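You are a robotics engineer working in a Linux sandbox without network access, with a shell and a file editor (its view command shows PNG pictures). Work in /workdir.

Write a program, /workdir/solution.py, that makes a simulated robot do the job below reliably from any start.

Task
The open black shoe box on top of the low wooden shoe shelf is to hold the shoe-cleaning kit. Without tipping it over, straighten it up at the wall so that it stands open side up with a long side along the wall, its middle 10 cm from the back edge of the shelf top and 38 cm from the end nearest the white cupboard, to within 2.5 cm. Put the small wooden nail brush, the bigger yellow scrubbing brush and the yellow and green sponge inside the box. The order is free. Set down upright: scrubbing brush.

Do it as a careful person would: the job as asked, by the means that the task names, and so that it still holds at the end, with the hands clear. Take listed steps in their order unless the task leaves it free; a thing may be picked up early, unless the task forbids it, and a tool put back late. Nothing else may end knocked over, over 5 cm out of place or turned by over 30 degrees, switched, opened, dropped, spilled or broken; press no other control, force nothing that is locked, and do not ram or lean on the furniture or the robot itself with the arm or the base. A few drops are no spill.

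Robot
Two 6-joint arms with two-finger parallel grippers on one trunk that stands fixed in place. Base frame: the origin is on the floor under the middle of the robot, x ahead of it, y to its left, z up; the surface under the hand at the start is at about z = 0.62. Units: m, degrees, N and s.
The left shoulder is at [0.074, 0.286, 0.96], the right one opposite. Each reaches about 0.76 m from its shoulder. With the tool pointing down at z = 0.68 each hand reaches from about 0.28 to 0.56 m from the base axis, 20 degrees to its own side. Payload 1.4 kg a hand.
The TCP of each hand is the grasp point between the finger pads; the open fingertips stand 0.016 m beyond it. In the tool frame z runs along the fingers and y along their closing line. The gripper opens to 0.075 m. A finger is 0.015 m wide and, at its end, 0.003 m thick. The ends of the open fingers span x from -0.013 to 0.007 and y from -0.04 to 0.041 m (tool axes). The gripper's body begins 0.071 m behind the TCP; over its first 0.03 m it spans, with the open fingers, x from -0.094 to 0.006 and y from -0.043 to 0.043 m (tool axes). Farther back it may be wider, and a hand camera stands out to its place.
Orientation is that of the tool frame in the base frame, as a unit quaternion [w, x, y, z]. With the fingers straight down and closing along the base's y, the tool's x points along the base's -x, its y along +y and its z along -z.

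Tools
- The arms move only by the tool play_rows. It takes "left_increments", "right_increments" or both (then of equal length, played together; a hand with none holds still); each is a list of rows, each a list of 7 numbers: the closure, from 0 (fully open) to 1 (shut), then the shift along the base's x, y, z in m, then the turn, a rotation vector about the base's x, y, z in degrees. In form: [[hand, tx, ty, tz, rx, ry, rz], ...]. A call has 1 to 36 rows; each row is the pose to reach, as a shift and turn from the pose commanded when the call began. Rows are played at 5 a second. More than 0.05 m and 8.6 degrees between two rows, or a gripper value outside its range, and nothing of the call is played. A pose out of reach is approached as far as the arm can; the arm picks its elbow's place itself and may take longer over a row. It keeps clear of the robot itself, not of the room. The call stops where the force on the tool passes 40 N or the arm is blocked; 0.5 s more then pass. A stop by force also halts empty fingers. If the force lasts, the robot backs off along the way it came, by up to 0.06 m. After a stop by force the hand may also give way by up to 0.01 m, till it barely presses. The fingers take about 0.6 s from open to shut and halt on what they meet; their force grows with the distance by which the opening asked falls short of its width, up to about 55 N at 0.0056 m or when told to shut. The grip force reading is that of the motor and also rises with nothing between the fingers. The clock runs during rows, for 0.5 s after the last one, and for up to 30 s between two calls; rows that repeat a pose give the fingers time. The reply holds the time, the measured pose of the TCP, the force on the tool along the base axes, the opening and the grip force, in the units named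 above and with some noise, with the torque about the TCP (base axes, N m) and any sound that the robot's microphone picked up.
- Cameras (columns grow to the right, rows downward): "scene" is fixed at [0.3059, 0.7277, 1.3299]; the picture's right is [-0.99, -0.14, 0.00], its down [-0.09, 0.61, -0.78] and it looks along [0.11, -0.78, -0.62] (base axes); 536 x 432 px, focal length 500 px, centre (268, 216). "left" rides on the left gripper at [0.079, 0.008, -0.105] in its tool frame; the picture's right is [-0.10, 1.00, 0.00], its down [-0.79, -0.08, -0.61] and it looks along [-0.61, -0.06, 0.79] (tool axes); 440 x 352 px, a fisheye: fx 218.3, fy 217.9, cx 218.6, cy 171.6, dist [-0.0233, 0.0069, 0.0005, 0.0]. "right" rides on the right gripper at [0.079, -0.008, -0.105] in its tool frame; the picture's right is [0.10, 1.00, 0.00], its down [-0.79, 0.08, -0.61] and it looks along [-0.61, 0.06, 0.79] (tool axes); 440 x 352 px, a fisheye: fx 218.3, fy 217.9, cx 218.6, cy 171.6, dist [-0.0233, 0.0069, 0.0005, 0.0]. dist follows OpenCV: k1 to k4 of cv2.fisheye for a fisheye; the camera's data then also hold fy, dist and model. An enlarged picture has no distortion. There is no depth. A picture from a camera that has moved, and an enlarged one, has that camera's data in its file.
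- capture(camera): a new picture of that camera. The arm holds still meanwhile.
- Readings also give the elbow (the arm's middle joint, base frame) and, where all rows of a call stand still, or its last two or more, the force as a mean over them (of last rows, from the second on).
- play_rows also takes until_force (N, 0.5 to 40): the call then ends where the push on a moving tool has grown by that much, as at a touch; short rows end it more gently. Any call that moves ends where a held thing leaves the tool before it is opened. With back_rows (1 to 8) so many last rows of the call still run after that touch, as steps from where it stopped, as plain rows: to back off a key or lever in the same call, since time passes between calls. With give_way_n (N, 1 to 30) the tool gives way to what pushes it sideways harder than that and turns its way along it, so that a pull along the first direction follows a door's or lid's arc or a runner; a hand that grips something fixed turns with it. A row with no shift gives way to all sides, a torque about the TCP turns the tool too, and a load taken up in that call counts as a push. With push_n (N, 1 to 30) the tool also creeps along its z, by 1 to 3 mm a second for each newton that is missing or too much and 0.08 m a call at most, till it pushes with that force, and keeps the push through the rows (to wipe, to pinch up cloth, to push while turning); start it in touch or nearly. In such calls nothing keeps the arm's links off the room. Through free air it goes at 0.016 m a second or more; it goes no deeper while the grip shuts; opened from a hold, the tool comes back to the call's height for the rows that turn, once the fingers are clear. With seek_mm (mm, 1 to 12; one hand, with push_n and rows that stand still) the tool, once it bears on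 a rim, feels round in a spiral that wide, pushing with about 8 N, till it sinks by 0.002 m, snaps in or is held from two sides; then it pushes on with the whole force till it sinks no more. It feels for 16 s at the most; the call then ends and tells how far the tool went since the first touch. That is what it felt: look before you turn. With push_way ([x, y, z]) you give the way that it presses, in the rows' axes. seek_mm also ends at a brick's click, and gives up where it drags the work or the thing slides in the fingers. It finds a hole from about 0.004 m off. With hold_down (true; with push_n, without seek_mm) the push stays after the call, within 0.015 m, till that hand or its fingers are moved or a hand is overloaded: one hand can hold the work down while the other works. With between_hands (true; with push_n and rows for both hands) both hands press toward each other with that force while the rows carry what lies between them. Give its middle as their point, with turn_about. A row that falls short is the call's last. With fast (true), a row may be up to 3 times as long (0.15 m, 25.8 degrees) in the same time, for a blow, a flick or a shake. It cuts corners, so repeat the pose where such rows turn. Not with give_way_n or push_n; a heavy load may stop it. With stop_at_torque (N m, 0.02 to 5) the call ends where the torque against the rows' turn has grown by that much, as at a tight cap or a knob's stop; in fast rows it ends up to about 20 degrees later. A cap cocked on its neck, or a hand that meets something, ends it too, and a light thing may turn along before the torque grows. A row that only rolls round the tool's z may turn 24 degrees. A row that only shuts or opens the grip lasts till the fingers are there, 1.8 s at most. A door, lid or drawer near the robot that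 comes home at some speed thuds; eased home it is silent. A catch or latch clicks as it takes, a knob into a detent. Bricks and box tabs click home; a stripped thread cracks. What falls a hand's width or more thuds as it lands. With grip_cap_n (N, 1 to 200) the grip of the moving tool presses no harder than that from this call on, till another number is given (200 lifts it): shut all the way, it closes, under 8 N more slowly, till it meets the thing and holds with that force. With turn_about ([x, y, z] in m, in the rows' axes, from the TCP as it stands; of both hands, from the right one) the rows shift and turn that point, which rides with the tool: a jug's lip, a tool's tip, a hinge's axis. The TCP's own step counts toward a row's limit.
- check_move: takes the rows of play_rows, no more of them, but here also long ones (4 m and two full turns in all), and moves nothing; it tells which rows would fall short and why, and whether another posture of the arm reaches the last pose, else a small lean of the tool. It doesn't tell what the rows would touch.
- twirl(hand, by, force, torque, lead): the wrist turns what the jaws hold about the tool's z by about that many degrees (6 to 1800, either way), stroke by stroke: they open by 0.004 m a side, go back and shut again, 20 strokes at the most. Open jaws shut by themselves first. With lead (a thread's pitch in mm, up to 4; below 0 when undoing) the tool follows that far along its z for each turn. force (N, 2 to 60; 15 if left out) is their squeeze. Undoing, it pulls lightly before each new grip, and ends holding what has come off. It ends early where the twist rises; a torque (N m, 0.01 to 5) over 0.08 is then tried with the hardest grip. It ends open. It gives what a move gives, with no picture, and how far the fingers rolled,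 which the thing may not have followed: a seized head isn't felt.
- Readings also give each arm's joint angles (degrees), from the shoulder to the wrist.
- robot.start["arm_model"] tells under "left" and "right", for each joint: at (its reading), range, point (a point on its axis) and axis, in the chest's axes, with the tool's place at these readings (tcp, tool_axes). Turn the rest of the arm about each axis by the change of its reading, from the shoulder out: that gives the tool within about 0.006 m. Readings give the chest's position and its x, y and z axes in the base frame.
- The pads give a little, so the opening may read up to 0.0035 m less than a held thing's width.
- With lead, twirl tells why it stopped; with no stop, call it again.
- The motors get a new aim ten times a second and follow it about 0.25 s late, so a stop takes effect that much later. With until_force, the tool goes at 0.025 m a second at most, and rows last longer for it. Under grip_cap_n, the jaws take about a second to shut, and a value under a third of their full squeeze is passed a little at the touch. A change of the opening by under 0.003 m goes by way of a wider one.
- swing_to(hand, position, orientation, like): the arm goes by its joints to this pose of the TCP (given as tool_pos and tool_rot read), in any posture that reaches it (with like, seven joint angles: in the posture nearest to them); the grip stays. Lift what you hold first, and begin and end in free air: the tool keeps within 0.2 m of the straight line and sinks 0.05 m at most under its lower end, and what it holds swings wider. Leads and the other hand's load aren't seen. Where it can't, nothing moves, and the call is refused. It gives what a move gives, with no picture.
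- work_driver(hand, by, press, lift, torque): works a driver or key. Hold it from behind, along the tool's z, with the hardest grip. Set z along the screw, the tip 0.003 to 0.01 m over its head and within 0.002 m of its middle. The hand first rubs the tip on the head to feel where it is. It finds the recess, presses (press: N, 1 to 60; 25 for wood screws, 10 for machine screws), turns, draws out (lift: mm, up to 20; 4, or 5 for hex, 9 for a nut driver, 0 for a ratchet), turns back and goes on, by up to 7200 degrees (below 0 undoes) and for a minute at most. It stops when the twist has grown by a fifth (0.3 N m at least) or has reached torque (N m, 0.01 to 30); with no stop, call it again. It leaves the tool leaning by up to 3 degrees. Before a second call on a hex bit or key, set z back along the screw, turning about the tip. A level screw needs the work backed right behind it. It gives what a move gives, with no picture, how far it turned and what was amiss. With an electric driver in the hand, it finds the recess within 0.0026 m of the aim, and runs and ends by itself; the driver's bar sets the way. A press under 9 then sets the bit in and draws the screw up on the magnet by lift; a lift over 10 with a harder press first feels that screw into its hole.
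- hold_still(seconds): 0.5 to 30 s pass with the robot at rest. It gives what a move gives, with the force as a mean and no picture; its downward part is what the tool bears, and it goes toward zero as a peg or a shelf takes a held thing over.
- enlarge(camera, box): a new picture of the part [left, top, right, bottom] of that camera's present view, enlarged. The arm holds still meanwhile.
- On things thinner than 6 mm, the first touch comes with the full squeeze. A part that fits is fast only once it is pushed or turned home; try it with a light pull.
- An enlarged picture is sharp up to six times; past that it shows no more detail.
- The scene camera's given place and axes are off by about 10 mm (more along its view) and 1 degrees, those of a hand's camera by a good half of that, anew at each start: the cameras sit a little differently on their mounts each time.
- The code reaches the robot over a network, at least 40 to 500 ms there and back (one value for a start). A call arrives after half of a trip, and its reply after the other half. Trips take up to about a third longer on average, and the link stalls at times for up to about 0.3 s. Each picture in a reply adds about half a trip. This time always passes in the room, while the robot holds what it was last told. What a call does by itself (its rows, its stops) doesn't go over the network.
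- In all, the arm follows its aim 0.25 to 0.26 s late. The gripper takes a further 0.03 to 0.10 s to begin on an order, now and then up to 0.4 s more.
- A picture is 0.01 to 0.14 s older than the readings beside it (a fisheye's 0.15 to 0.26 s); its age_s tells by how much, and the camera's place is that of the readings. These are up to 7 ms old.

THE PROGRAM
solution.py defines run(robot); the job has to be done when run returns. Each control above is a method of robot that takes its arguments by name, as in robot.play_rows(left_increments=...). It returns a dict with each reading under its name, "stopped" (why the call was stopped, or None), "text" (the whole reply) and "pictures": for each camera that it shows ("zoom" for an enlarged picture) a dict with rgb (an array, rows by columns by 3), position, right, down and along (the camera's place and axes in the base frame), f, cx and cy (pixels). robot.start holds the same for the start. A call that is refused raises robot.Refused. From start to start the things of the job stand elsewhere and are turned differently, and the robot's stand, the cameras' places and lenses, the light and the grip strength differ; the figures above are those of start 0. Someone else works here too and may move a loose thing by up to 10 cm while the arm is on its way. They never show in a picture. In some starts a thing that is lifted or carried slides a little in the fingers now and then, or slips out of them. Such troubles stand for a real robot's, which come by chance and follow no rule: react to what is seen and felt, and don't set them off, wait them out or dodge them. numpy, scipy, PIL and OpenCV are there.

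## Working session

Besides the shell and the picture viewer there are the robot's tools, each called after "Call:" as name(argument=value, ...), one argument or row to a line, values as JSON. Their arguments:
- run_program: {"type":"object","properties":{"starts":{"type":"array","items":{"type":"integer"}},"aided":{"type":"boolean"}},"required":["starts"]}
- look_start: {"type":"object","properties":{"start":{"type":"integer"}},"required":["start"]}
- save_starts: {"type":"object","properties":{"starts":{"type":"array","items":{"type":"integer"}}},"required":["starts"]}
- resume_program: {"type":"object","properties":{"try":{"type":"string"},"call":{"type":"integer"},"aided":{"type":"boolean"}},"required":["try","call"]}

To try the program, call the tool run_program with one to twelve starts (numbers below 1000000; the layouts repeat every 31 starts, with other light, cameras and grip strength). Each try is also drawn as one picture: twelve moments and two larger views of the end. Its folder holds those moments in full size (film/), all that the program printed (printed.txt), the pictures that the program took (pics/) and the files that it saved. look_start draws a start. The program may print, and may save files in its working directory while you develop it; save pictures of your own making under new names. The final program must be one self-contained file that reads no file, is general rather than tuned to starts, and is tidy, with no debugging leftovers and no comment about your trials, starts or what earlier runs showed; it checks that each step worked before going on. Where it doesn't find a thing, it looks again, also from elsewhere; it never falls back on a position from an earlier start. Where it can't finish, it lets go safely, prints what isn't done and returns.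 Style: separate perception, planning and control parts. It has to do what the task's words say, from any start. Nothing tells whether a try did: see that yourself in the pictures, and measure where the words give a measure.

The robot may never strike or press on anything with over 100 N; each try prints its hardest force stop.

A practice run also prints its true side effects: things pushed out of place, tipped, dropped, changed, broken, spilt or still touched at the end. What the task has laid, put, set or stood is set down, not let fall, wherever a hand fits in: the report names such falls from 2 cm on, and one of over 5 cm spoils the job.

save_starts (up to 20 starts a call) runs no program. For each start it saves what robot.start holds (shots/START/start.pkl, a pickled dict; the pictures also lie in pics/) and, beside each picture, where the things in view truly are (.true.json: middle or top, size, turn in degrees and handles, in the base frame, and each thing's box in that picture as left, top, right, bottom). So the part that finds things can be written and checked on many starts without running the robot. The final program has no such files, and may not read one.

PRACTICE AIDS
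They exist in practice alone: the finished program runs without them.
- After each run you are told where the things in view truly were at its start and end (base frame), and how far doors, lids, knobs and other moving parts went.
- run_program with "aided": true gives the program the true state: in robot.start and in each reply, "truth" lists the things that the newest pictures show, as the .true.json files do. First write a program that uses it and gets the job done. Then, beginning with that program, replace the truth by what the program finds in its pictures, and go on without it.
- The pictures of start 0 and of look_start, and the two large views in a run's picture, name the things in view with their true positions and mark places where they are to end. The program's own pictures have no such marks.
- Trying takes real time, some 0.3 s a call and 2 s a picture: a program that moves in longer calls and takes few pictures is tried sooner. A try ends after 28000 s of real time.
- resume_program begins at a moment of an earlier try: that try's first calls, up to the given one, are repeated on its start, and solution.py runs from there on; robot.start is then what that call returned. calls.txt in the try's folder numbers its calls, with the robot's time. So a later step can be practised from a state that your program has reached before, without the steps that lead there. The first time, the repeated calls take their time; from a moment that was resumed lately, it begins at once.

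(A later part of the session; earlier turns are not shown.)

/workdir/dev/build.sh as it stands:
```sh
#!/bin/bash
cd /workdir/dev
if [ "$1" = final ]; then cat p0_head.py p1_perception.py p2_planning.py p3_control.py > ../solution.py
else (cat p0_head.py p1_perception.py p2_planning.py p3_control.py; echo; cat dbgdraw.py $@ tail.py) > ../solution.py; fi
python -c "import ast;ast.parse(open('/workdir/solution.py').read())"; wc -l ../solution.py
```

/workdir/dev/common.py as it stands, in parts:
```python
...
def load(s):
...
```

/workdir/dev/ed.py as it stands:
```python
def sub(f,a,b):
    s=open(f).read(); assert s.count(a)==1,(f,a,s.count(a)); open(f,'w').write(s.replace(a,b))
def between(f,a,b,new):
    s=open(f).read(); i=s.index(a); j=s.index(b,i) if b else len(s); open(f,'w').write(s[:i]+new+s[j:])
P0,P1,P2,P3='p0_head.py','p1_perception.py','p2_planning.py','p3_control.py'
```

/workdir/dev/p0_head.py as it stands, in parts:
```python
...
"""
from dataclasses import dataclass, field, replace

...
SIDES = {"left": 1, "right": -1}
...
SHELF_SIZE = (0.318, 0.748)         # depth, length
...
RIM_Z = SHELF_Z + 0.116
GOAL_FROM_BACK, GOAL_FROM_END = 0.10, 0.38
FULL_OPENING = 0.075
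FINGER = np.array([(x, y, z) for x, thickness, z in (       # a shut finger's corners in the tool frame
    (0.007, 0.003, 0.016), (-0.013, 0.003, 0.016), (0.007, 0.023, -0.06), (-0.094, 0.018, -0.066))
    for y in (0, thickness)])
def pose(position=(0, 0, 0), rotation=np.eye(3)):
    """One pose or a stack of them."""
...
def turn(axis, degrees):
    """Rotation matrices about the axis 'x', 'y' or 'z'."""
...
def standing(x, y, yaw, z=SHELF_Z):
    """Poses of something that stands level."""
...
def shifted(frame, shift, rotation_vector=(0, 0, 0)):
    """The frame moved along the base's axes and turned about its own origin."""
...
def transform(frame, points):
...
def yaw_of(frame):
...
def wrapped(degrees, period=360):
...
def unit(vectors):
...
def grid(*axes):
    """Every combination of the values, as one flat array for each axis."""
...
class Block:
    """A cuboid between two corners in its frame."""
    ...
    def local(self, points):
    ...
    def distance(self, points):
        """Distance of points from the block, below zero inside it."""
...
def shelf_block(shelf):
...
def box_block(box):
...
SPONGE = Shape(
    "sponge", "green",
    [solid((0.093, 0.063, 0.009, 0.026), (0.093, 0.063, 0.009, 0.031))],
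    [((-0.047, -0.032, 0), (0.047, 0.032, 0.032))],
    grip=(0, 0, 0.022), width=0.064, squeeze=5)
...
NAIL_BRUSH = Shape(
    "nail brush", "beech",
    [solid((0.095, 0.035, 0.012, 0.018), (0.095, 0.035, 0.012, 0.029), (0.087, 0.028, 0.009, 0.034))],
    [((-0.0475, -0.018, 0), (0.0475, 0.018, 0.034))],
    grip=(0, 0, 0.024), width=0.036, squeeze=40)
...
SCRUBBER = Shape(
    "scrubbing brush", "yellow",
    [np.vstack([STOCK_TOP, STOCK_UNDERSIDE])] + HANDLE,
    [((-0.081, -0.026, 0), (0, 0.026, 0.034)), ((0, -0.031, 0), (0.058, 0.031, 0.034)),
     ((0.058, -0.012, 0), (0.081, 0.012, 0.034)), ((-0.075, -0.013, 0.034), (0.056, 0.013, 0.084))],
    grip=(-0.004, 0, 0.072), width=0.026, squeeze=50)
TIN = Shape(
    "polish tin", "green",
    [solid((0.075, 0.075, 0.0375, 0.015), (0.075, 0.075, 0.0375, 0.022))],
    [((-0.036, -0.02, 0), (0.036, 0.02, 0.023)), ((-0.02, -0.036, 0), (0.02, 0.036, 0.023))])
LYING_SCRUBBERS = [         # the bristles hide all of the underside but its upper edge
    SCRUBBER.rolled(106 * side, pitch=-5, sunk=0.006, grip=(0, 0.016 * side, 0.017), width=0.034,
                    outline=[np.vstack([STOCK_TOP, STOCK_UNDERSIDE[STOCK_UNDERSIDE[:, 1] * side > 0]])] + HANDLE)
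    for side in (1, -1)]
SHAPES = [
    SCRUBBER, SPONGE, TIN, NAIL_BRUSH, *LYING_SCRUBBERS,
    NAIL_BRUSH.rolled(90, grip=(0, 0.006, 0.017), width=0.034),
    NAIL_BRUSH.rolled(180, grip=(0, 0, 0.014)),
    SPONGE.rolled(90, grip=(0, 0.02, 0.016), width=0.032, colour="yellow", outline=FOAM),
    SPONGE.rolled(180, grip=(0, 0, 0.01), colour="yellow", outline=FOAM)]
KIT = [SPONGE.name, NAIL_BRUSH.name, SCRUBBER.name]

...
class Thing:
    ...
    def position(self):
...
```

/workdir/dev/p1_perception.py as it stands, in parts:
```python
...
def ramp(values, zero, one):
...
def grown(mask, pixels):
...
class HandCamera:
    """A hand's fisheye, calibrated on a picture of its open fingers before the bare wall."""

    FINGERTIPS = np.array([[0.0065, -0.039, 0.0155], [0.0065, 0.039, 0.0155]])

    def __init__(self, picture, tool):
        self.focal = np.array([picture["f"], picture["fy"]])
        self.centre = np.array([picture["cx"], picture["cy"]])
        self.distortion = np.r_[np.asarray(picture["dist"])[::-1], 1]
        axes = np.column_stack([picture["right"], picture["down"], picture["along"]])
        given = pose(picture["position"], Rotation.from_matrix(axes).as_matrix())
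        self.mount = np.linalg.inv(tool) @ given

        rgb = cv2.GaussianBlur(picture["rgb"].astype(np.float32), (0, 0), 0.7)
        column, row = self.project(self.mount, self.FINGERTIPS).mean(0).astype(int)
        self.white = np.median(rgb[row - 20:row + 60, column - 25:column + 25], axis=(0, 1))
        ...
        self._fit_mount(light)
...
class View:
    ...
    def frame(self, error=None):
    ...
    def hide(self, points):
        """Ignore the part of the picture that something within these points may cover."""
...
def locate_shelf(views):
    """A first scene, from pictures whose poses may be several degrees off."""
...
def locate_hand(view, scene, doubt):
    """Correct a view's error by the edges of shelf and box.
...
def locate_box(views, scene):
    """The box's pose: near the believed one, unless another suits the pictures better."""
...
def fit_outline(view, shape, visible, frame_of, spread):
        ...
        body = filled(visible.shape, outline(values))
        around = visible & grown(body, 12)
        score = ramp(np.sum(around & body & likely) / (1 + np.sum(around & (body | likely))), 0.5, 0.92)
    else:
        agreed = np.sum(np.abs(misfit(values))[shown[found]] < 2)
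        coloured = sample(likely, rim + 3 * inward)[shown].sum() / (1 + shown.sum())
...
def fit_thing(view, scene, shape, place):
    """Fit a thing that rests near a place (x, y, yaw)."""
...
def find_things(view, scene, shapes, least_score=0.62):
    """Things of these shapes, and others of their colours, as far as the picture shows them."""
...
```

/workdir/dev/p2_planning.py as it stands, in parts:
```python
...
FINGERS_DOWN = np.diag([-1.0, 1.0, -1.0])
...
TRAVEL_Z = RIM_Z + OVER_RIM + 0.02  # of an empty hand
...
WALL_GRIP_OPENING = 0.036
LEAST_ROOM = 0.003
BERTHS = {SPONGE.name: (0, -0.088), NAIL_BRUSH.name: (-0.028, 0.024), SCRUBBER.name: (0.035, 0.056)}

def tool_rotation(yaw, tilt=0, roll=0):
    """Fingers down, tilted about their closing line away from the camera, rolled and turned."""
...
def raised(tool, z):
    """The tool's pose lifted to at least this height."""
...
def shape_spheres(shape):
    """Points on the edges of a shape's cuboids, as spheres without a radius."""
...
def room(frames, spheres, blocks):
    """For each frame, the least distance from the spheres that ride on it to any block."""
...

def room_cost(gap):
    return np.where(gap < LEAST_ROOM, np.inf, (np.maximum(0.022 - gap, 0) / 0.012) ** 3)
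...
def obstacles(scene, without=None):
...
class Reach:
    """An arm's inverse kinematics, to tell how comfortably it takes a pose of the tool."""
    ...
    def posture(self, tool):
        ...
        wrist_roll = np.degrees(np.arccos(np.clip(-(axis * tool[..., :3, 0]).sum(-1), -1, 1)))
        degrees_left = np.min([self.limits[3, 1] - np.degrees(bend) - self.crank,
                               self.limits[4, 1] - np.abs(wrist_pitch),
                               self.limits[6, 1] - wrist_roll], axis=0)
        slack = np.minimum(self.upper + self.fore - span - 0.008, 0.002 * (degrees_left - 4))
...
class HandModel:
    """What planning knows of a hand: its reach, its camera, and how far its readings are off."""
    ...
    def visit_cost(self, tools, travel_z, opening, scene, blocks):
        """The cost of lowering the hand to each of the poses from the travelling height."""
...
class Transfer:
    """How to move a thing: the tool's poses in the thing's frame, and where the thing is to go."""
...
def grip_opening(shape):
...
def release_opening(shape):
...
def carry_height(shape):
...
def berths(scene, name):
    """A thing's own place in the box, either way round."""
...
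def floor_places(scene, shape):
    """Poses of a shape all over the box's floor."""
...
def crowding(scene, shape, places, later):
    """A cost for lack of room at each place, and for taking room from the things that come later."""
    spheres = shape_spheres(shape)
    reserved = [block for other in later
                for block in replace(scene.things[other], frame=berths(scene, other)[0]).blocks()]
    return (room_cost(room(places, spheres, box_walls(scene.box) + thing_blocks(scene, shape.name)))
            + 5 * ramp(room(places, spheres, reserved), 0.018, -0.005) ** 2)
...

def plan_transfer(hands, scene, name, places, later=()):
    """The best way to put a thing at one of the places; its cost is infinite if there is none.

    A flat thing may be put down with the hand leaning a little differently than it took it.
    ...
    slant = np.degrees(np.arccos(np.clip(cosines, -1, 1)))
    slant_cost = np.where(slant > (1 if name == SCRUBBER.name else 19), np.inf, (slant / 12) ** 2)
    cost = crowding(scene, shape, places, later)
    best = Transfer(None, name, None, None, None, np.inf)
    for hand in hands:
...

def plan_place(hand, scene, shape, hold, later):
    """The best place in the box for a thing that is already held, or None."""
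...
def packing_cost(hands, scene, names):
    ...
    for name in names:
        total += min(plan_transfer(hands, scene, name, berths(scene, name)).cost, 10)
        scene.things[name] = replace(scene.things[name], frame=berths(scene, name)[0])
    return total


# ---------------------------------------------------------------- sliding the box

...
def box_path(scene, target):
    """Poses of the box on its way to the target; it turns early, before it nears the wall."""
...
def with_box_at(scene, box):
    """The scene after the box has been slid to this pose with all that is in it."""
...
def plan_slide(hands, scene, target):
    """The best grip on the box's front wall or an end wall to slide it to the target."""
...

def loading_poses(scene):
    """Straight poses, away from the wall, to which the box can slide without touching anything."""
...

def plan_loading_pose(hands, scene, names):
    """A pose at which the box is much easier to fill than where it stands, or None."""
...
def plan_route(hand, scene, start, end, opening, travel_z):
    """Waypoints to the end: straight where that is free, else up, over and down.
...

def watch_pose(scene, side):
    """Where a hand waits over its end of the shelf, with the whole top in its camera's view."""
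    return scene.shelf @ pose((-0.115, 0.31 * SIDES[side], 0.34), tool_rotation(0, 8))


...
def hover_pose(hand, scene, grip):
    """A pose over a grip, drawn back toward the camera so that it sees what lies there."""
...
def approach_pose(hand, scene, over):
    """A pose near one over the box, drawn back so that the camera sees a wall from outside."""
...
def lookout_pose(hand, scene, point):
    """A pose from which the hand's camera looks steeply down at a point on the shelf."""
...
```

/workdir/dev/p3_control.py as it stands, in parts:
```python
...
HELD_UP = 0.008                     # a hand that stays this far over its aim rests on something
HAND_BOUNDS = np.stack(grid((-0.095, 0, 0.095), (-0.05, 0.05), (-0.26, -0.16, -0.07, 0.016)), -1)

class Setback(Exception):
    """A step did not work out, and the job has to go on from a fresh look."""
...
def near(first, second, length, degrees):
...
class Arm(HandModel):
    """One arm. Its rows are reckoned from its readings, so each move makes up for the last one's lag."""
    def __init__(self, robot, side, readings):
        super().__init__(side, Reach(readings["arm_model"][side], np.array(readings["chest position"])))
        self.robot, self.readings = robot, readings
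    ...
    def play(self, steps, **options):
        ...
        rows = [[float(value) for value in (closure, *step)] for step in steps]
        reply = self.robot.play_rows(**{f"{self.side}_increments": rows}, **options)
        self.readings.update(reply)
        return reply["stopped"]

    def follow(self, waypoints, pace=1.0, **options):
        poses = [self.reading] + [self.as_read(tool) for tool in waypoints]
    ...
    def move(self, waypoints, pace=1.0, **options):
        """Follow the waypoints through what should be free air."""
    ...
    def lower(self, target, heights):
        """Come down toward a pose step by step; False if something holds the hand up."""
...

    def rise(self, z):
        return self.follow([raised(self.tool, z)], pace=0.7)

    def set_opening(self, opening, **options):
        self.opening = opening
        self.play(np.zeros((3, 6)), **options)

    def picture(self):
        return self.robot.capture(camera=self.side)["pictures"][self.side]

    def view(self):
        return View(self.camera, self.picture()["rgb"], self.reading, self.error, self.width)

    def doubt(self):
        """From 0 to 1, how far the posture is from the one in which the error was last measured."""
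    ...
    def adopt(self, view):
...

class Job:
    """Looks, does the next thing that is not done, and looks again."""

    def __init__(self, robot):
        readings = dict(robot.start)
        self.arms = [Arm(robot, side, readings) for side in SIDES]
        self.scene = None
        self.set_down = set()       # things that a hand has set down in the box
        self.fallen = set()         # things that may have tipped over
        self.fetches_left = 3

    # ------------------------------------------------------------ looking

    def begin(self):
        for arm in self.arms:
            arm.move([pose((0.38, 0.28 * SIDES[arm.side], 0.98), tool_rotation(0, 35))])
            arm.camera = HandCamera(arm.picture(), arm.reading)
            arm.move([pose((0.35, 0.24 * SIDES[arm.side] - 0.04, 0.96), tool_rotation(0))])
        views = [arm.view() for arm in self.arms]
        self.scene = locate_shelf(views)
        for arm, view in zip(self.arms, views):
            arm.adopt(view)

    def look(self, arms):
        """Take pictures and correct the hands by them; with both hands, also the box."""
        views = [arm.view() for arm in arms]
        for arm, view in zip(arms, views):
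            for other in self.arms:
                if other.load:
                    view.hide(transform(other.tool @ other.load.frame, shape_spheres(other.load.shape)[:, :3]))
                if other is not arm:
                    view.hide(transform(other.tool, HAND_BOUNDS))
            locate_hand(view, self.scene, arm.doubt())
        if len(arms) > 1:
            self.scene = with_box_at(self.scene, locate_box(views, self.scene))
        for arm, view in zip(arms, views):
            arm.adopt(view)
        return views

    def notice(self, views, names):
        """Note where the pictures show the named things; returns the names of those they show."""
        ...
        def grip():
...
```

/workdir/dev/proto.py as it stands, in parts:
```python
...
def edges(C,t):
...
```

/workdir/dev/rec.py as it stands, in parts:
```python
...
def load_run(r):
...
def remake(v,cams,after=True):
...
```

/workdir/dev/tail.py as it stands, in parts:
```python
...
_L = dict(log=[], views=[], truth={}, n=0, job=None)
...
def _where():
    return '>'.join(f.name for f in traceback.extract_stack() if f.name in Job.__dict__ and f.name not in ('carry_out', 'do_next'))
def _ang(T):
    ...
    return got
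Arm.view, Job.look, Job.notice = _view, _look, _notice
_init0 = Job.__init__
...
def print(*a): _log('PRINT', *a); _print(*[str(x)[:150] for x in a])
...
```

```bash
cd /workdir/dev; python - <<'E'
from ed import *
sub(P0,"from dataclasses import","from collections import Counter\nfrom dataclasses import")
sub(P0,"FULL_OPENING = 0.075\n","FULL_OPENING = 0.075\nFINGERTIPS = (0, 0, 0.016)          # their middle in the tool frame\n")
s=open(P1).read().replace("self.FINGERTIPS","self.TIP_CORNERS").replace("    FINGERTIPS =","    TIP_CORNERS ="); open(P1,'w').write(s)
# planning
sub(P2,'''def plan_transfer(hands, scene, name, places, later=()):
    """The best way to put a thing at one of the places; its cost is infinite if there is none.
''','''def plan_transfer(hands, scene, name, places, cost):
    """The best way to put a thing at one of the places; its cost is infinite if there is none.
''')
sub(P2,"    cost = crowding(scene, shape, places, later)\n    best = Transfer","    best = Transfer")
sub(P2,"(1 if name == SCRUBBER.name else 19)","(1 if shape is SCRUBBER else 19)")
sub(P2,'''def plan_place(hand''','''def plan_packing(hands, scene, name, later):
    shape = scene.things[name].shape
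    places = floor_places(scene, shape)
    return plan_transfer(hands, scene, name, places, crowding(scene, shape, places, later))


def plan_place(hand''')
sub(P2,'''        total += min(plan_transfer(hands, scene, name, berths(scene, name)).cost, 10)
        scene.things[name] = replace(scene.things[name], frame=berths(scene, name)[0])
    return total
''','''        shape, places = scene.things[name].shape, berths(scene, name)
        total += min(plan_transfer(hands, scene, name, places, crowding(scene, shape, places, ())).cost, 10)
        scene.things[name] = Thing(shape, places[0])
    return total


# ---------------------------------------------------------------- standing the scrubbing brush up

@dataclass
class Stroke:
    """How to push the lying brush back onto its bristles: the tool's poses in the brush's frame."""
    hand: HandModel
    path: np.ndarray
    cost: float


def strokes_of(shape):
    """Ways of the shut fingers from over the handle against the stock's upper edge, and on."""
    yaw, tilt = grid((0, 180), (0, 15, 30))
    tips = [[(0.01, y * np.sign(shape.roll), STROKE_Z)] for y in np.linspace(-0.025, 0.1, 8)]
    return pose(tips, tool_rotation(yaw, tilt)) @ pose(np.negative(FINGERTIPS))


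def stroke_costs(hands, scene, shape, places):
    """By hand, place of the lying brush and stroke, how hard it is to stand the brush up."""
    stood = places @ pose((0, 0.075 * np.sign(shape.roll), 0))
    spheres, blocks = shape_spheres(SCRUBBER), obstacles(scene, shape.name) + [box_block(scene.box)]
    cost = room_cost(room(stood, spheres, blocks)) + room_cost(room_to_edge(scene, stood, spheres))
    tools = places[:, None, None] @ strokes_of(shape)[[0, -1]]
    return np.array([cost[:, None] + hand.visit_cost(tools, TRAVEL_Z, 0, scene, blocks).max(1) for hand in hands])


def plan_stroke(hands, scene, thing):
    costs = stroke_costs(hands, scene, thing.shape, thing.frame[None])[:, 0]
    hand, stroke = np.unravel_index(costs.argmin(), costs.shape)
    return Stroke(hands[hand], strokes_of(thing.shape)[:, stroke], costs.min())


def plan_clearing(hands, scene, thing):
    """The best way to lay the lying brush where there is room to stand it up."""
    shape, spheres = thing.shape, shape_spheres(thing.shape)
    x, y, yaw = grid(np.arange(-0.1, 0.11, 0.02), np.arange(-0.32, 0.33, 0.02), np.arange(0, 360, 30))
    places = scene.shelf @ standing(x, y, yaw, 0)
    cost = (room_cost(room(places, spheres, obstacles(scene, shape.name) + [box_block(scene.box)]))
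            + room_cost(room_to_edge(scene, places, spheres)))
    places, cost = places[np.isfinite(cost)], cost[np.isfinite(cost)]
    cost += 2 * stroke_costs(hands, scene, shape, places).min((0, 2))
    return plan_transfer(hands, scene, shape.name, places, np.where(cost < EASY_STROKE, cost, np.inf))
''')
sub(P2,"LEAST_ROOM = 0.003\n","STROKE_Z = 0.046                    # of the fingertips over the shelf, when they stand the brush up\nEASY_STROKE = 4                     # the highest cost at which that is tried\nLEAST_ROOM = 0.003\n")
sub(P2,'''def room_cost(gap):''','''def room_to_edge(scene, frames, spheres):
    """For each frame, how far the points that ride on it stay within the shelf's edges."""
    return -Block.centred(scene.shelf, SHELF_SIZE, -1, 1).distance(transform(frames, spheres[:, :3])).max(-1)


def room_cost(gap):''')
between(P2,"def loading_poses","def plan_loading_pose",'''def can_slide(scene, target, wanted):
    """Whether the box keeps the wanted room to the things outside it, or what it has, on its way."""
    loose = [thing for thing in scene.things.values() if not scene.in_box(thing.position)]
    gaps = [min([room(thing.frame, shape_spheres(thing.shape), [box_block(box)]) for thing in loose] + [1])
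            for box in box_path(scene, target)]
    return min(gaps) > min(wanted, gaps[0] - 0.003)


def loading_poses(scene):
    """Straight poses, away from the wall, to which the box can slide."""
    here = shelf_block(scene.shelf).local(scene.box[:3, 3])
    x, y = grid((-0.05, 0.0), np.clip(here[1] + np.array([-0.08, -0.04, 0, 0.04, 0.08]), -0.19, 0.19))
    return [target for target in scene.shelf @ standing(x, y, 0, 0) if can_slide(scene, target, 0.015)]


''')
sub(P2,'''def watch_pose(scene, side):
    """Where a hand waits over its end of the shelf, with the whole top in its camera's view."""
    return scene.shelf @ pose((-0.115, 0.31 * SIDES[side], 0.34), tool_rotation(0, 8))
''','''def vantage(position, tilt, side, misses):
    """A pose to look from, given for the left hand; it lies elsewhere after each look that missed."""
    shifts = [(0, 0, 0), (-0.02, -0.06, 0.02), (0.015, 0.04, -0.03)]
    return pose(np.add(position, shifts[misses % len(shifts)]) * (1, SIDES[side], 1), tool_rotation(0, tilt))


def watch_pose(scene, side, misses):
    """Where a hand waits over its end of the shelf, with the whole top in its camera's view."""
    return scene.shelf @ vantage((-0.115, 0.31, 0.34), 8, side, misses)
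''')
# control
sub(P3,"HAND_BOUNDS =","SHOULDER_PLAY = 0.004               # the hand falls back this far toward the shoulder as it starts to rise\nMOST_STEPS, MOST_ATTEMPTS = 30, 8   # in all, and at one thing\nHAND_BOUNDS =")
sub(P3,'''        reply = self.robot.play_rows(**{f"{self.side}_increments": rows}, **options)
''','''        try:
            reply = self.robot.play_rows(**{f"{self.side}_increments": rows}, **options)
        except self.robot.Refused as refusal:
            raise Setback(f"a move was refused: {refusal}") from refusal
''')
sub(P3,'''    def rise(self, z):
        return self.follow([raised(self.tool, z)], pace=0.7)
''','''    def rise(self, z):
        """Come up to this height; a stop on the way is left to the next move or look."""
        self.follow([raised(self.tool, z)], pace=0.7)

    def leave(self, thing):
        """Draw the open fingers up off a thing, with their tips equally far from its sides."""
        across = thing.frame[:3, 1]
        aside = np.clip(across @ (thing.position - transform(self.tool, [FINGERTIPS])[0]) + thing.shape.grip[1],
                        -0.006, 0.006)
        outward = unit(np.r_[self.tool[:2, 3] - self.reach.base, 0])
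        centred = shifted(self.tool, aside * across + SHOULDER_PLAY * outward)
        self.follow([shifted(centred, (0, 0, height)) for height in (0.008, 0.07)], pace=0.3)
''')
between(P3,"class Job:",None,'''class Job:
    """Looks, does the next thing that is not done, and looks again."""

    def __init__(self, robot):
        readings = dict(robot.start)
        self.arms = [Arm(robot, side, readings) for side in SIDES]
        self.scene = None
        self.placed = set()         # things that are where a hand has set them down
        self.fallen = set()         # things that may have tipped over
        self.attempts = Counter()
        self.misses = 0             # looks that did not find the shelf or the box
        self.inspected = False      # the box's contents have been seen since the last step

    # ------------------------------------------------------------ looking

    def begin(self):
        """Calibrate the hands' cameras before the wall, then find the shelf and the box."""
        for arm in self.arms:
            if arm.camera is None:
                arm.move([vantage((0.38, 0.28, 0.98), 35, arm.side, self.misses)])
                arm.camera = HandCamera(arm.picture(), arm.reading)
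            arm.move([shifted(vantage((0.35, 0.24, 0.96), 0, arm.side, self.misses), (0, -0.04, 0))])
        views = [arm.view() for arm in self.arms]
        self.scene = locate_shelf(views)
        for arm, view in zip(self.arms, views):
            arm.adopt(view)

    def look(self, arms):
        """Take pictures and correct the hands by them; with both hands, also the box."""
        views = [arm.view() for arm in arms]
        for arm, view in zip(arms, views):
            for other in self.arms:
                if other.load:
                    view.hide(transform(other.tool @ other.load.frame, shape_spheres(other.load.shape)[:, :3]))
                if other is not arm:
                    view.hide(transform(other.tool, HAND_BOUNDS))
            locate_hand(view, self.scene, arm.doubt())
        if len(arms) > 1:
            self.scene = with_box_at(self.scene, locate_box(views, self.scene))
        for arm, view in zip(arms, views):
            arm.adopt(view)
        return views

    def notice(self, views, names):
        """Note where the pictures show the named things; returns the names of those they show."""
        shapes = [shape for shape in SHAPES if shape.name in names and (not shape.roll or shape.name in self.fallen)]
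        found = [thing for view in views for thing in find_things(view, self.scene, shapes).values()]
        best = {thing.shape.name: thing for thing in sorted(found, key=lambda thing: thing.score)
                if thing.shape.name in names}
        self.scene.things.update(best)
        return set(best)

    def in_box(self, name):
        return name in self.scene.things and self.scene.in_box(self.scene.things[name].position)

    def survey(self):
        """From both hands' waiting places, find the box and all that is outside it."""
        self.withdraw(self.arms)
        views = self.look(self.arms)
        outside = [name for name in KIT if not self.in_box(name)]
        missing = set(outside) - self.notice(views, outside + [TIN.name])
        for name in missing:
            self.scene.things.pop(name, None)
        self.fallen |= missing
        self.placed -= missing
        if missing and self.may_try("search", 5):
            self.search(missing, [(0, 0.06), (0.15, 0.1), (0, 0.22), (-0.12, 0.1)])

    def search(self, names, spots):
        """Look down at spots in and round the box, given for the left hand, till the things are found."""
        for arm in self.arms:
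            for x, y in spots:
                if names:
                    spot, = transform(self.scene.box, [(x, y * SIDES[arm.side], 0)])
                    self.travel(arm, lookout_pose(arm, self.scene, spot))
                    names = names - self.notice(self.look([arm]), names)
            self.withdraw([arm])
        for name in names:
            self.scene.things.pop(name, None)

    def still_at(self, arm, name, expected):
        """Look at a thing from near by: is it about where it is expected?"""
        shape = self.scene.things[name].shape
        if not self.notice(self.look([arm]), [name]):
            del self.scene.things[name]
            raise Setback(f"the {name} is out of view")
        thing = self.scene.things[name]
        if len(shape.outline) == 1 and abs(wrapped(yaw_of(thing.frame) - yaw_of(expected))) > 90:
            thing.frame = thing.frame @ standing(0, 0, 180, 0)
        return abs(thing.shape.height - shape.height) < 0.005 and near(thing.frame, expected, 0.015, 10)

    def refit(self, arm, thing):
        """A thing under the hand, as a new picture shows it."""
        view, = self.look([arm])
        return fit_thing(view, self.scene, thing.shape, (*thing.position[:2], yaw_of(thing.frame)))

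    # ------------------------------------------------------------ moving the hands

    def travel(self, arm, end):
        if not near(arm.tool, end, 0.015, 5):
            height = carry_height(arm.load.shape) if arm.load else TRAVEL_Z
            arm.move(plan_route(arm, self.scene, arm.tool, end, arm.width, height))

    def withdraw(self, arms):
        for arm in arms:
            self.travel(arm, watch_pose(self.scene, arm.side, self.misses))

    def home_in(self, arm, name, hold, opening):
        """Bring the hand down by sight to a pose in a thing's frame; False if the thing lies elsewhere."""
        shape, planned = self.scene.things[name].shape, self.scene.things[name].frame

        def target():
            return self.scene.things[name].frame @ hold

        self.withdraw([other for other in self.arms if other is not arm])
        self.travel(arm, hover_pose(arm, self.scene, target()))
        if not self.still_at(arm, name, planned):
            return False
        clear = shape.height + 0.026 - hold[2, 3]
        arm.opening = opening
        for _ in range(3):
            arm.lower(target(), (clear + 0.025, clear + 0.012, clear))
            if not self.still_at(arm, name, planned):
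                return False
            if abs((np.linalg.inv(arm.tool) @ shifted(target(), (0, 0, clear)))[1, 3]) < (opening - shape.width) / 4:
                break
        if not arm.lower(target(), (0.65 * clear, 0.3 * clear, 0)):
            raise Setback(f"the fingers did not get down to the {name}")
        return True

    def take(self, plan):
        """Grip a thing and lift it; False if it turns out to lie elsewhere."""
        arm, shape = plan.hand, self.scene.things[plan.name].shape
        if not self.home_in(arm, plan.name, plan.take, grip_opening(shape)):
            return False
        arm.set_opening(0, grip_cap_n=shape.squeeze)
        if abs(arm.width - shape.width) > 0.45 * shape.width:
            raise Setback(f"the grip on the {plan.name} failed")
        arm.load = replace(self.scene.things.pop(plan.name), frame=np.linalg.inv(plan.take))
        arm.taken_at = arm.tool
        self.placed.discard(plan.name)
        arm.move([raised(arm.tool, carry_height(shape))], pace=0.7)
        return True

    def set_down(self, arm, place, hold):
        """Lower the held thing onto its place and leave it there; False if something is in the way."""
        target, height = place @ hold, carry_height(arm.load.shape)
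        arm.move([raised(target, height)], pace=0.7)
        self.look([arm])
        if not arm.lower(target, (0.125, 0.09, 0.045, 0.015)):
            arm.move([raised(arm.tool, height)], pace=0.7)
            return False
        arm.lower(target, (-0.001,))
        self.release(arm, place)
        return True

    def release(self, arm, place):
        """Let go of a thing at this place, and see that it does not cling to a finger."""
        thing, low = Thing(arm.load.shape, place), arm.tool
        arm.set_opening(release_opening(thing.shape))
        self.scene.things[thing.shape.name], arm.load = thing, None
        for attempt in range(4):
            if attempt:
                arm.lower(low, (0.02, 0.01, 0))
            seen = self.refit(arm, thing)
            arm.leave(seen if seen.score > 0.6 else thing)
            if self.refit(arm, thing).score > 0.45:
                break
        self.placed.add(thing.shape.name)
        arm.rise(carry_height(thing.shape))
        arm.set_opening(FULL_OPENING)

    def let_go(self, arm):
        """Leave a hand open and clear; what it still holds is set down where it came from."""
        if arm.load and arm.width < 0.3 * arm.load.shape.width:
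            self.fallen.add(arm.load.shape.name)
            arm.load = None
        if arm.load:
            height = carry_height(arm.load.shape)
            arm.rise(height)
            self.travel(arm, raised(arm.taken_at, height))
            arm.lower(arm.taken_at, (0.06, 0.02, 0))
            self.release(arm, arm.taken_at @ arm.load.frame)
        if arm.opening < WALL_GRIP_OPENING:
            arm.set_opening(min(FULL_OPENING, max(arm.width + 0.014, 0.03)))
        if arm.opening < FULL_OPENING or arm.tool[2, 3] < RIM_Z:
            arm.rise(TRAVEL_Z)
            arm.set_opening(FULL_OPENING)

    # ------------------------------------------------------------ the steps

    def pack(self, name, later):
        """Put a thing into the box, leaving room for the later ones; False if no hand can."""
        for _ in range(3):
            plan = plan_packing(self.arms, self.scene, name, later)
            if plan.hand is None:
                return False
            if self.take(plan):
                self.put_in_box(plan, later)
                return True
            self.let_go(plan.hand)
            if self.lying(name):
                break
        raise Setback(f"the {name} is not where it was seen")

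    def put_in_box(self, plan, later):
        """Carry the held thing over the rim and set it down, wherever the box stands by then."""
        arm, shape = plan.hand, plan.hand.load.shape
        place = plan.place
        for _ in range(4):
            box = self.scene.box
            self.travel(arm, approach_pose(arm, self.scene, raised(place @ plan.put, carry_height(shape))))
            self.look(self.arms)
            if near(box, self.scene.box, 0.012, 4):
                place = self.scene.box @ np.linalg.inv(box) @ place
                if self.set_down(arm, place, plan.put):
                    return
            else:
                place = plan_place(arm, self.scene, shape, plan.put, later)
                if place is None:
                    break
        raise Setback(f"the {plan.name} could not be set down in the box")

    def stand_up(self, name):
        """Push the lying brush onto its bristles, or first lay it where that can be done; False if no hand can."""
        thing = self.scene.things[name]
        stroke = plan_stroke(self.arms, self.scene, thing)
        if stroke.cost > EASY_STROKE:
            return self.lay_aside(plan_clearing(self.arms, self.scene, thing))
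        arm = stroke.hand
        over = pose((0, 0, 0.03)) @ stroke.path[0]
        if not self.home_in(arm, name, over, grip_opening(thing.shape)):
            raise Setback(f"the {name} is not where it was seen")
        arm.set_opening(0, grip_cap_n=20)
        for tool in self.scene.things[name].frame @ stroke.path:
            arm.move([tool], pace=0.3)
        arm.rise(TRAVEL_Z)
        arm.set_opening(FULL_OPENING)
        return True

    def lay_aside(self, plan):
        """Move a thing to another place on the shelf; False if no hand can."""
        arm = plan.hand
        if arm is None:
            return False
        if not self.take(plan):
            raise Setback(f"the {plan.name} is not where it was seen")
        self.travel(arm, raised(plan.place @ plan.put, carry_height(arm.load.shape)))
        if not self.set_down(arm, plan.place, plan.put):
            raise Setback(f"the {plan.name} could not be set down on the shelf")
        return True

    def slide_box(self, target):
        """Grip a wall of the box and slide the box to the target; False if no hand can."""
        plan = plan_slide(self.arms, self.scene, target)
        if not np.isfinite(plan.cost):
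            return False
        arm, planned = plan.hand, self.scene.box
        self.travel(arm, raised(planned @ plan.hold, TRAVEL_Z))
        self.look(self.arms)
        if not near(self.scene.box, planned, 0.015, 6):
            raise Setback("the box is not where it was seen")
        arm.opening = WALL_GRIP_OPENING
        if not arm.lower(self.scene.box @ plan.hold, (0.06, 0.042, 0.02, 0)):
            raise Setback("the fingers did not get round the box's wall")
        arm.set_opening(0, grip_cap_n=40)
        if not 0.0008 < arm.width < 0.01:
            raise Setback("the grip on the box failed")
        path = box_path(self.scene, target) @ np.linalg.inv(self.scene.box) @ arm.tool
        arm.move(path[1:-1], pace=0.3)
        arm.move(path[-1:], pace=0.3)
        self.scene = with_box_at(self.scene, target)
        self.let_go(arm)
        return True

    # ------------------------------------------------------------ the whole job

    def may_try(self, what, most=MOST_ATTEMPTS):
        self.attempts[what] += 1
        return self.attempts[what] <= most

    def lying(self, name):
        return self.scene.things[name].shape in LYING_SCRUBBERS

    def packed(self, name):
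        return name in self.placed and self.in_box(name) and not self.lying(name)

    def box_placed(self):
        return near(self.scene.box, self.scene.goal(), 0.01, 3)

    def take_step(self):
        """Do the first step that is due and can be done; False if there is none."""
        waiting = [name for name in KIT if name in self.scene.things and not self.packed(name)
                   and self.attempts[name] < MOST_ATTEMPTS]
        ready = [name for name in waiting if not self.lying(name)]
        target = plan_loading_pose(self.arms, self.scene, ready) if ready else None
        if target is not None and self.may_try("fetch the box", 3):
            return self.slide_box(target)
        for name in waiting:
            self.attempts[name] += 1
            later = [other for other in KIT if other != name and not self.packed(other)]
            if self.pack(name, later) if name in ready else self.stand_up(name):
                return True
        goal = self.scene.goal()
        return (not self.box_placed() and can_slide(self.scene, goal, -0.01)
                and self.may_try("place the box") and self.slide_box(goal))

    def advance(self):
        """Look, and then take a step or inspect the box; False when nothing is left to do."""
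        if self.scene is None:
            self.begin()
        for arm in self.arms:
            self.let_go(arm)
        self.survey()
        inspected, self.inspected = self.inspected, False
        if self.take_step():
            return True
        if not inspected:
            self.search({name for name in KIT if self.in_box(name)}, [(0, 0.06)])
        self.inspected = True
        return not inspected

    def undone(self):
        if self.scene is None:
            return ["the shelf was not found"]
        return ([f"the {name} is not set down in the box" for name in KIT if not self.packed(name)]
                + ([] if self.box_placed() else ["the box is not at its place"])
                + ([] if self.inspected else ["the result is not checked"]))

    def carry_out(self):
        for _ in range(MOST_STEPS):
            try:
                if not self.advance():
                    return
            except Setback as setback:
                print(f"Setback: {setback}.")
            except NotSeen as missed:
                print(f"Not seen: {missed}.")
                self.misses += 1
        for arm in self.arms:
            try:
                self.let_go(arm)
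            except Setback as setback:
                print(f"Setback: {setback}.")


def run(robot):
    job = Job(robot)
    job.carry_out()
    print(f"Not done: {'; '.join(job.undone())}." if job.undone() else "Done.")
''')
sub(P2,'''    reserved = [block for other in later
                for block in replace(scene.things[other], frame=berths(scene, other)[0]).blocks()]
''','''    reserved = [block for name in later for block in Thing(KIT[name], berths(scene, name)[0]).blocks()]
''')
sub(P0,"KIT = [SPONGE.name, NAIL_BRUSH.name, SCRUBBER.name]","KIT = {shape.name: shape for shape in (SPONGE, NAIL_BRUSH, SCRUBBER)}       # in the order of packing")
sub('tail.py',"Arm.view, Job.look, Job.notice = _view, _look, _notice","""_refit0 = Job.refit
def _refit(job, arm, thing):
    t = _refit0(job, arm, thing); _L['views'][-1]['found'] = [(SHAPES.index(t.shape), t.frame)]
    _L['log'][-1] += ' | refit %s %.2f (%.0f %.0f)' % (t.shape.name[:3], t.score, *(1000 * (np.linalg.inv(thing.frame) @ t.frame)[:2, 3])); return t
Job.refit = _refit
Arm.view, Job.look, Job.notice = _view, _look, _notice""")
sub('tail.py',"('carry_out', 'do_next')","('carry_out', 'advance', 'take_step', 'put_in_box', 'home_in')")
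E
cat > x_placed.py <<'E'

_i00 = Job.__init__
def _i01(job, robot):
    _i00(job, robot)
_s00 = Job.survey
def _s01(job):
    _s00(job)
    if not hasattr(job, 'once'): job.once = job.placed = {n for n in KIT if job.in_box(n) and n != SCRUBBER.name}
Job.survey = _s01
E
./build.sh x_placed.py
```

```text
1826 ../solution.py
```

Call:
resume_program(
  try="009_start14",
  call=125,
  aided=true,
)

```text
start 14: the program ran to its end; ended at 600 s after 173 calls; force stops 0; side effects: scrubber tipped; picture: runs/012_start14/film.png
truly, at the start (base frame, m): shoe box middle [0.543, 0.05, 0.678], turned 105.0 degrees; nail brush middle [0.452, -0.203, 0.637], turned -115.0 degrees; shoe box top [0.543, 0.05, 0.624], turned 105.0 degrees; scrubbing brush middle [0.487, 0.286, 0.662], turned 0.0 degrees; sponge middle [0.462, -0.329, 0.636]
truly, at the end (base frame, m): shoe box middle [0.587, -0.056, 0.678], turned 90.0 degrees; shoe shelf top top [0.525, -0.05, 0.62], turned -90.0 degrees; nail brush middle [0.563, -0.023, 0.641], turned -91.0 degrees; shoe box top [0.587, -0.056, 0.624], turned 90.0 degrees; scrubbing brush middle [0.478, 0.209, 0.646], turned 69.0 degrees; sponge middle [0.581, -0.145, 0.64]; neutral polish lid middle [0.62, -0.344, 0.639], turned 0.0 degrees; neutral shoe polish tin middle [0.62, -0.344, 0.63], turned 0.0 degrees
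truly, parts that move: pedal bin lid turns from 0 (shut) to 94 (open) degrees: -0 at the start, -0 to -0 on the way, -0 at the end
Setback: the scrubbing brush is not where it was seen.
Setback: the scrubbing brush is not where it was seen.
Setback: the scrubbing brush is not where it was seen.
Not done: the scrubbing brush is not set down in the box.
```

```bash
cd /workdir/runs/012_start14; grep -E 'scr[0-9 ]|PRINT|refit' log.txt | sed 's/look e.*box ([^)]*)//; s/| pol2[^|]*//' | cut -c1-90; grep -E 'stand_up l.*g1.00' log.txt | head -11| cut -c1-110
```

```text
  #12  | nai3 1.00 (1 -2 1d) | spo1 1.00 (-2 0 -0d) | scr MISSING
  #14  | scr4 0.74 (-0 4 -1d)
  #31  | scr4 0.95 (-4 5 -5d)
  #33  | scr4 0.73 (1 -1 1d)
  #37  | scr4 0.84 (-0 -1 0d)
  #52  | refit scr 0.63 (-0 -16)
  #54  | refit scr 0.79 (3 -17)
  #59  | scr4 0.81 (-13 3 -160d)
  #61  | scr4 0.71 (2 -0 2d)
PRINT Setback: the scrubbing brush is not where it was seen.
  #66  | scr4 0.81 (3 5 4d)
  #68  | scr4 0.76 (2 -0 1d)
  #72  | scr4 0.72 (2 -0 1d)
  #89  | scr4 0.79 (-9 -10 -169d)
  #91  | scr4 0.81 (1 1 0d)
PRINT Setback: the scrubbing brush is not where it was seen.
  #94  | scr5 0.79 (2 -1 5d)
  #96  | scr4 0.85 (2 1 0d)
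  #100  | scr4 0.81 (1 -0 0d)
  #119  | scr MISSING
  #121  | scr4 0.87 (0 2 1d)
  #124  | scr4 0.77 (2 2 0d)
  #128  | scr4 0.72 (1 2 2d)
  #145  | scr5 0.70 (-13 -19 -179d)
  #147  | scr4 0.89 (-2 -2 -2d)
PRINT Setback: the scrubbing brush is not where it was seen.
  #152  | scr4 0.70 (-4 5 1d)
  #168  | scr5 0.71 (-13 -18 -179d)
  #173  | scr4 0.69 (-5 5 1d)
PRINT Not done: the scrubbing brush is not set down in the box.
#76 389s stand_up l n3 g1.00 grip_=20 p(514 150 711) 1/16/-1 F(-2 0 1) w0.0/25  
#77 392s stand_up l n6 g1.00  p(511 149 684) 1/16/-1 F(-4 1 2) w0.0/25  
#78 393s stand_up l n5 g1.00  p(518 163 683) 0/17/-0 F(-0 -1 1) w0.0/25  
#79 396s stand_up l n6 g1.00  p(508 183 672) 0/16/-0 F(-1 -0 -1) w0.0/26  
#80 398s stand_up l n6 g1.00  p(515 202 681) 0/16/-1 F(2 -2 -2) w0.0/26  
#81 399s stand_up l n5 g1.00  p(512 220 684) 0/17/-0 F(5 -2 -3) w0.0/26  
#82 401s stand_up l n5 g1.00  p(514 234 684) -0/17/-0 F(5 -1 -3) w0.0/25  
#83 403s stand_up l n5 g1.00  p(512 255 683) 1/17/-0 F(4 -1 -3) w0.0/25  
#84 405s stand_up l n5 g1.00  p(512 272 684) 0/17/-0 F(4 -1 -3) w0.0/26  
#85 408s stand_up l n8 g1.00  p(509 273 791) 0/16/-0 F(3 -0 -2) w0.0/26  
#104 448s stand_up l n3 g1.00 grip_=20 p(512 283 712) 30/17/-0 F(0 0 0) w0.0/26  
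```

```bash
cd /workdir/dev; python rec.py 012_start14 11 37 54 58 72 88; python - <<'E'
import pickle
d=pickle.load(open('/workdir/runs/012_start14/views.pkl','rb')); p=None
for v in d['views']:
    t=v['truth'].get('scrubbing brush')
    if t and t!=p: print(v['n'],t['centre'],t.get('yaw'),t.get('tilt')); p=t
E
```

```text
7 [0.453, 0.246, 0.646] -1.0 106
45 [0.503, 0.188, 0.804] 1.0 94
52 [0.506, 0.179, 0.647] 1.0 100
54 [0.506, 0.175, 0.646] 0.0 106
88 [0.516, 0.258, 0.646] 31.0 106
118 [0.515, 0.131, 0.646] 28.0 106
144 [0.478, 0.209, 0.646] 69.0 106
```

View /workdir/view/m.png

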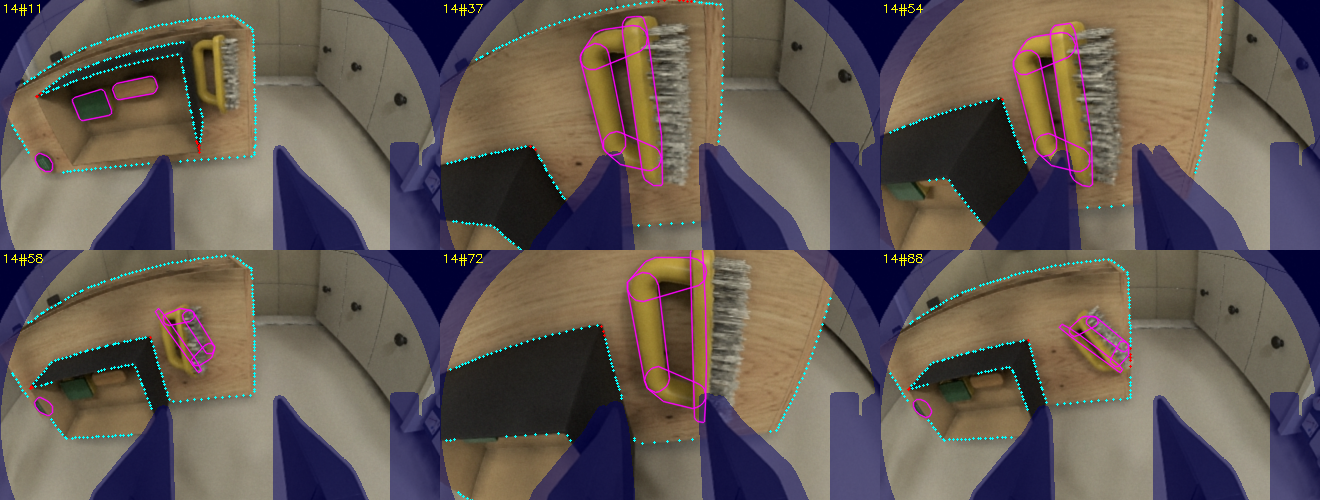

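```bash
cd /workdir/dev; python - <<'E'
import pickle
d=pickle.load(open('/workdir/runs/012_start14/views.pkl','rb')); m=d['start']['arm_model']['left']; print(m['range'],m['at'],m['point'],m['tcp'])
from ed import *
between(P2,"@dataclass\nclass Stroke","# ---------------------------------------------------------------- sliding",'''def drawn_back(tool):
    return tool @ pose((0, 0, -0.07))


def plan_righting(hands, scene, thing):
    """The best way to take the lying brush and to stand it on a free part of the shelf.

    The hand holds it across stock and bristles and rolls it till it leans on the bristles'
    far edge so little that it settles upright as the fingers draw back.
    """
    shape, side = thing.shape, np.sign(thing.shape.roll)
    yaw, tilt, lean = grid((0, 180), (-10, 5, 20, 35), (14, 22))
    takes = pose(shape.grip, tool_rotation(yaw, tilt))
    edge = np.array([0, -0.026 * side, 0])
    puts = (pose(edge, turn("x", lean * side))
            @ pose(SIDE_GRIP * (1, side, 1) - edge, turn("x", -90 * side) @ tool_rotation(yaw, tilt)))

    x, y, heading = grid(np.arange(-0.1, 0.11, 0.02), np.arange(-0.32, 0.33, 0.02), np.arange(0, 360, 15))
    places = scene.shelf @ standing(x, y, heading, 0)
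    spheres, blocks = shape_spheres(SCRUBBER), obstacles(scene, shape.name)
    gaps = np.minimum(room(places, spheres, blocks + [box_block(scene.box)]), room_to_edge(scene, places, spheres))
    places, cramped = places[gaps > 0.015], room_cost(gaps[gaps > 0.015] / 2)

    best = Transfer(None, shape.name, None, None, None, np.inf)
    for hand in hands:
        taking = hand.visit_cost(thing.frame @ takes, carry_height(shape), grip_opening(shape), scene, blocks)
        for k in np.flatnonzero(np.isfinite(taking)):
            tools = places @ puts[k]
            cost = taking[k] + cramped + lean[k] / 10 + hand.visit_cost(
                np.stack([tools, drawn_back(tools)]), carry_height(shape), release_opening(shape), scene, blocks).max(0)
            if cost.min(initial=np.inf) < best.cost:
                best = Transfer(hand, shape.name, takes[k], puts[k], places[cost.argmin()], cost.min())
    return best


''')
between(P2,"STROKE_Z =","LEAST_ROOM","")
sub(P0,"LYING_SCRUBBERS = [ ","SIDE_GRIP = np.array([0, 0.016, 0.017])\nLYING_SCRUBBERS = [ ")
sub(P0,"grip=(0, 0.016 * side, 0.017)","grip=SIDE_GRIP * (1, side, 1)")
between(P3,"    def stand_up","    def slide_box",'''    def stand_up(self, name):
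        """Stand the lying brush on its bristles again; False if no hand can."""
        shape = self.scene.things[name].shape
        plan = plan_righting(self.arms, self.scene, self.scene.things[name])
        arm = plan.hand
        if arm is None:
            return False
        if not self.take(plan):
            raise Setback(f"the {name} is not where it was seen")
        self.travel(arm, raised(plan.place @ plan.put, carry_height(shape)))
        if not self.bring_down(arm, plan.place @ plan.put):
            raise Setback(f"the {name} could not be stood on the shelf")
        arm.set_opening(release_opening(shape))
        self.scene.things[name], arm.load = Thing(SCRUBBER, plan.place), None
        arm.move([drawn_back(arm.tool)], pace=0.15)
        self.let_go(arm)
        return True

''')
between(P3,"    def set_down(","    def release",'''    def bring_down(self, arm, target):
        """Lower the loaded hand to its target; False, and up again, if something is in the way."""
        height = carry_height(arm.load.shape)
        arm.move([raised(target, height)], pace=0.7)
        self.look([arm])
        if not arm.lower(target, (0.125, 0.09, 0.045, 0.015)):
            arm.move([raised(arm.tool, height)], pace=0.7)
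            return False
        arm.lower(target, (-0.001,))
        return True

''')
sub(P3,'''                if self.set_down(arm, place, plan.put):
                    return
''','''                if self.bring_down(arm, place @ plan.put):
                    return self.release(arm, place)
''')
sub(P1,'''        around = visible & grown(body, 12)
        score = ramp(np.sum(around & body & likely) / (1 + np.sum(around & (body | likely))), 0.5, 0.92)
''','''        around = visible & grown(body, 12)
        whole = 1 + np.sum(around & (body | likely)) + 0.2 * np.sum(body & ~visible)
        score = ramp(np.sum(around & body & likely) / whole, 0.5, 0.9)
''')
E
cat > /tmp/a.py <<'E'
exec(open('/workdir/dev/rec.py').read().split("if __name")[0])
V,c=load_run('012_start14'); st=pickle.load(open('../runs/012_start14/views.pkl','rb'))['start']
hands=[HandModel(s,Reach(st['arm_model'][s],np.array(st['chest position']))) for s in SIDES]
def ang(T):
    y, r, t = Rotation.from_matrix(T[:3, :3] @ FINGERS_DOWN).as_euler('ZXY', degrees=True); return '(%.0f %.0f %.0f) %.0f/%.0f/%.0f' % (*(1000*T[:3,3]),y, -t, r)
for n in (11,31):
  view,sc=remake(V[n],c)
  for yaw in (0,60,120,180,240,300):
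    th=Thing(SHAPES[4],standing(.453,.242,yaw)); t=time.time(); p=plan_righting(hands,sc,th)
    print(n,yaw,'%.1fs'%(time.time()-t),p.hand and (p.hand.side,'%.1f'%p.cost,ang(th.frame@p.take),ang(p.place@p.put)))
E
python /tmp/a.py
```

```text
[[-148.0, 173.0], [-88.0, 118.0], [0.0, 0.0], [2.0, 175.0], [-88.0, 88.0], [2.0, 178.0], [-118.0, 118.0]] [33.76, 20.28, 0.0, 88.62, 70.67, 90.23, 33.52] [[0.06, 0.3, -0.0409], [0.0766, 0.2889, 0.0], [0.0766, 0.2889, 0.0], [0.1527, 0.238, 0.2476], [0.3615, 0.0984, 0.225], [0.3949, 0.0761, 0.1513], [0.3623, 0.0981, 0.1157]] [0.3194, 0.0981, -0.0156]
11 0 1.1s ('left', '5.2', '(452 259 667) -0/35/0', '(487 279 647) 0/35/-76')
11 60 1.0s ('left', '2.0', '(438 250 667) 60/-10/0', '(438 -249 647) 75/-10/-76')
11 120 0.9s None
11 180 0.8s None
11 240 0.9s None
11 300 0.8s None
31 0 1.3s ('left', '1.4', '(452 259 667) -0/5/0', '(505 198 647) 15/5/-76')
31 60 1.4s ('left', '1.4', '(438 250 667) 60/-10/0', '(502 217 647) 30/-10/-76')
31 120 1.4s ('left', '1.7', '(439 233 667) -60/-10/0', '(417 -72 647) -90/-10/76')
31 180 1.4s ('left', '1.7', '(454 225 667) -0/5/0', '(417 -92 647) -90/5/76')
31 240 1.4s ('left', '1.4', '(468 234 667) -120/-10/0', '(502 217 647) 30/-10/-76')
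31 300 1.4s ('left', '1.4', '(467 251 667) -60/-10/0', '(502 217 647) 30/-10/-76')
```

```bash
cd /workdir/dev; python - <<'E'
from ed import *
sub(P2,'''        degrees_left = np.min([''','''        wrist_yaw = np.degrees(np.arccos(np.clip(np.abs(np.cross(outward, fingers)[..., 2]), 0, 1)))
        degrees_left = np.min([''')
sub(P2,'''                               self.limits[6, 1]''','''                               wrist_yaw - self.limits[5, 0],
                               self.limits[6, 1]''')
E
./build.sh x_placed.py
```

```text
1809 ../solution.py
```

Call:
resume_program(
  try="009_start14",
  call=125,
  aided=true,
)

```text
start 14: the program ran to its end; ended at 426 s after 96 calls; force stops 0; side effects: none; picture: runs/013_start14/film.png
truly, at the start (base frame, m): shoe box middle [0.543, 0.05, 0.678], turned 105.0 degrees; nail brush middle [0.452, -0.203, 0.637], turned -115.0 degrees; shoe box top [0.543, 0.05, 0.624], turned 105.0 degrees; scrubbing brush middle [0.487, 0.286, 0.662], turned 0.0 degrees; sponge middle [0.462, -0.329, 0.636]
truly, at the end (base frame, m): shoe box middle [0.592, -0.053, 0.678], turned 90.0 degrees; shoe shelf top top [0.525, -0.05, 0.62], turned -90.0 degrees; nail brush middle [0.566, -0.018, 0.641], turned -91.0 degrees; shoe box top [0.592, -0.053, 0.624], turned 90.0 degrees; scrubbing brush middle [0.637, 0.008, 0.666], turned -90.0 degrees; sponge middle [0.585, -0.141, 0.64]; neutral polish lid middle [0.62, -0.344, 0.639], turned 0.0 degrees; neutral shoe polish tin middle [0.62, -0.344, 0.63], turned 0.0 degrees
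Done.
```

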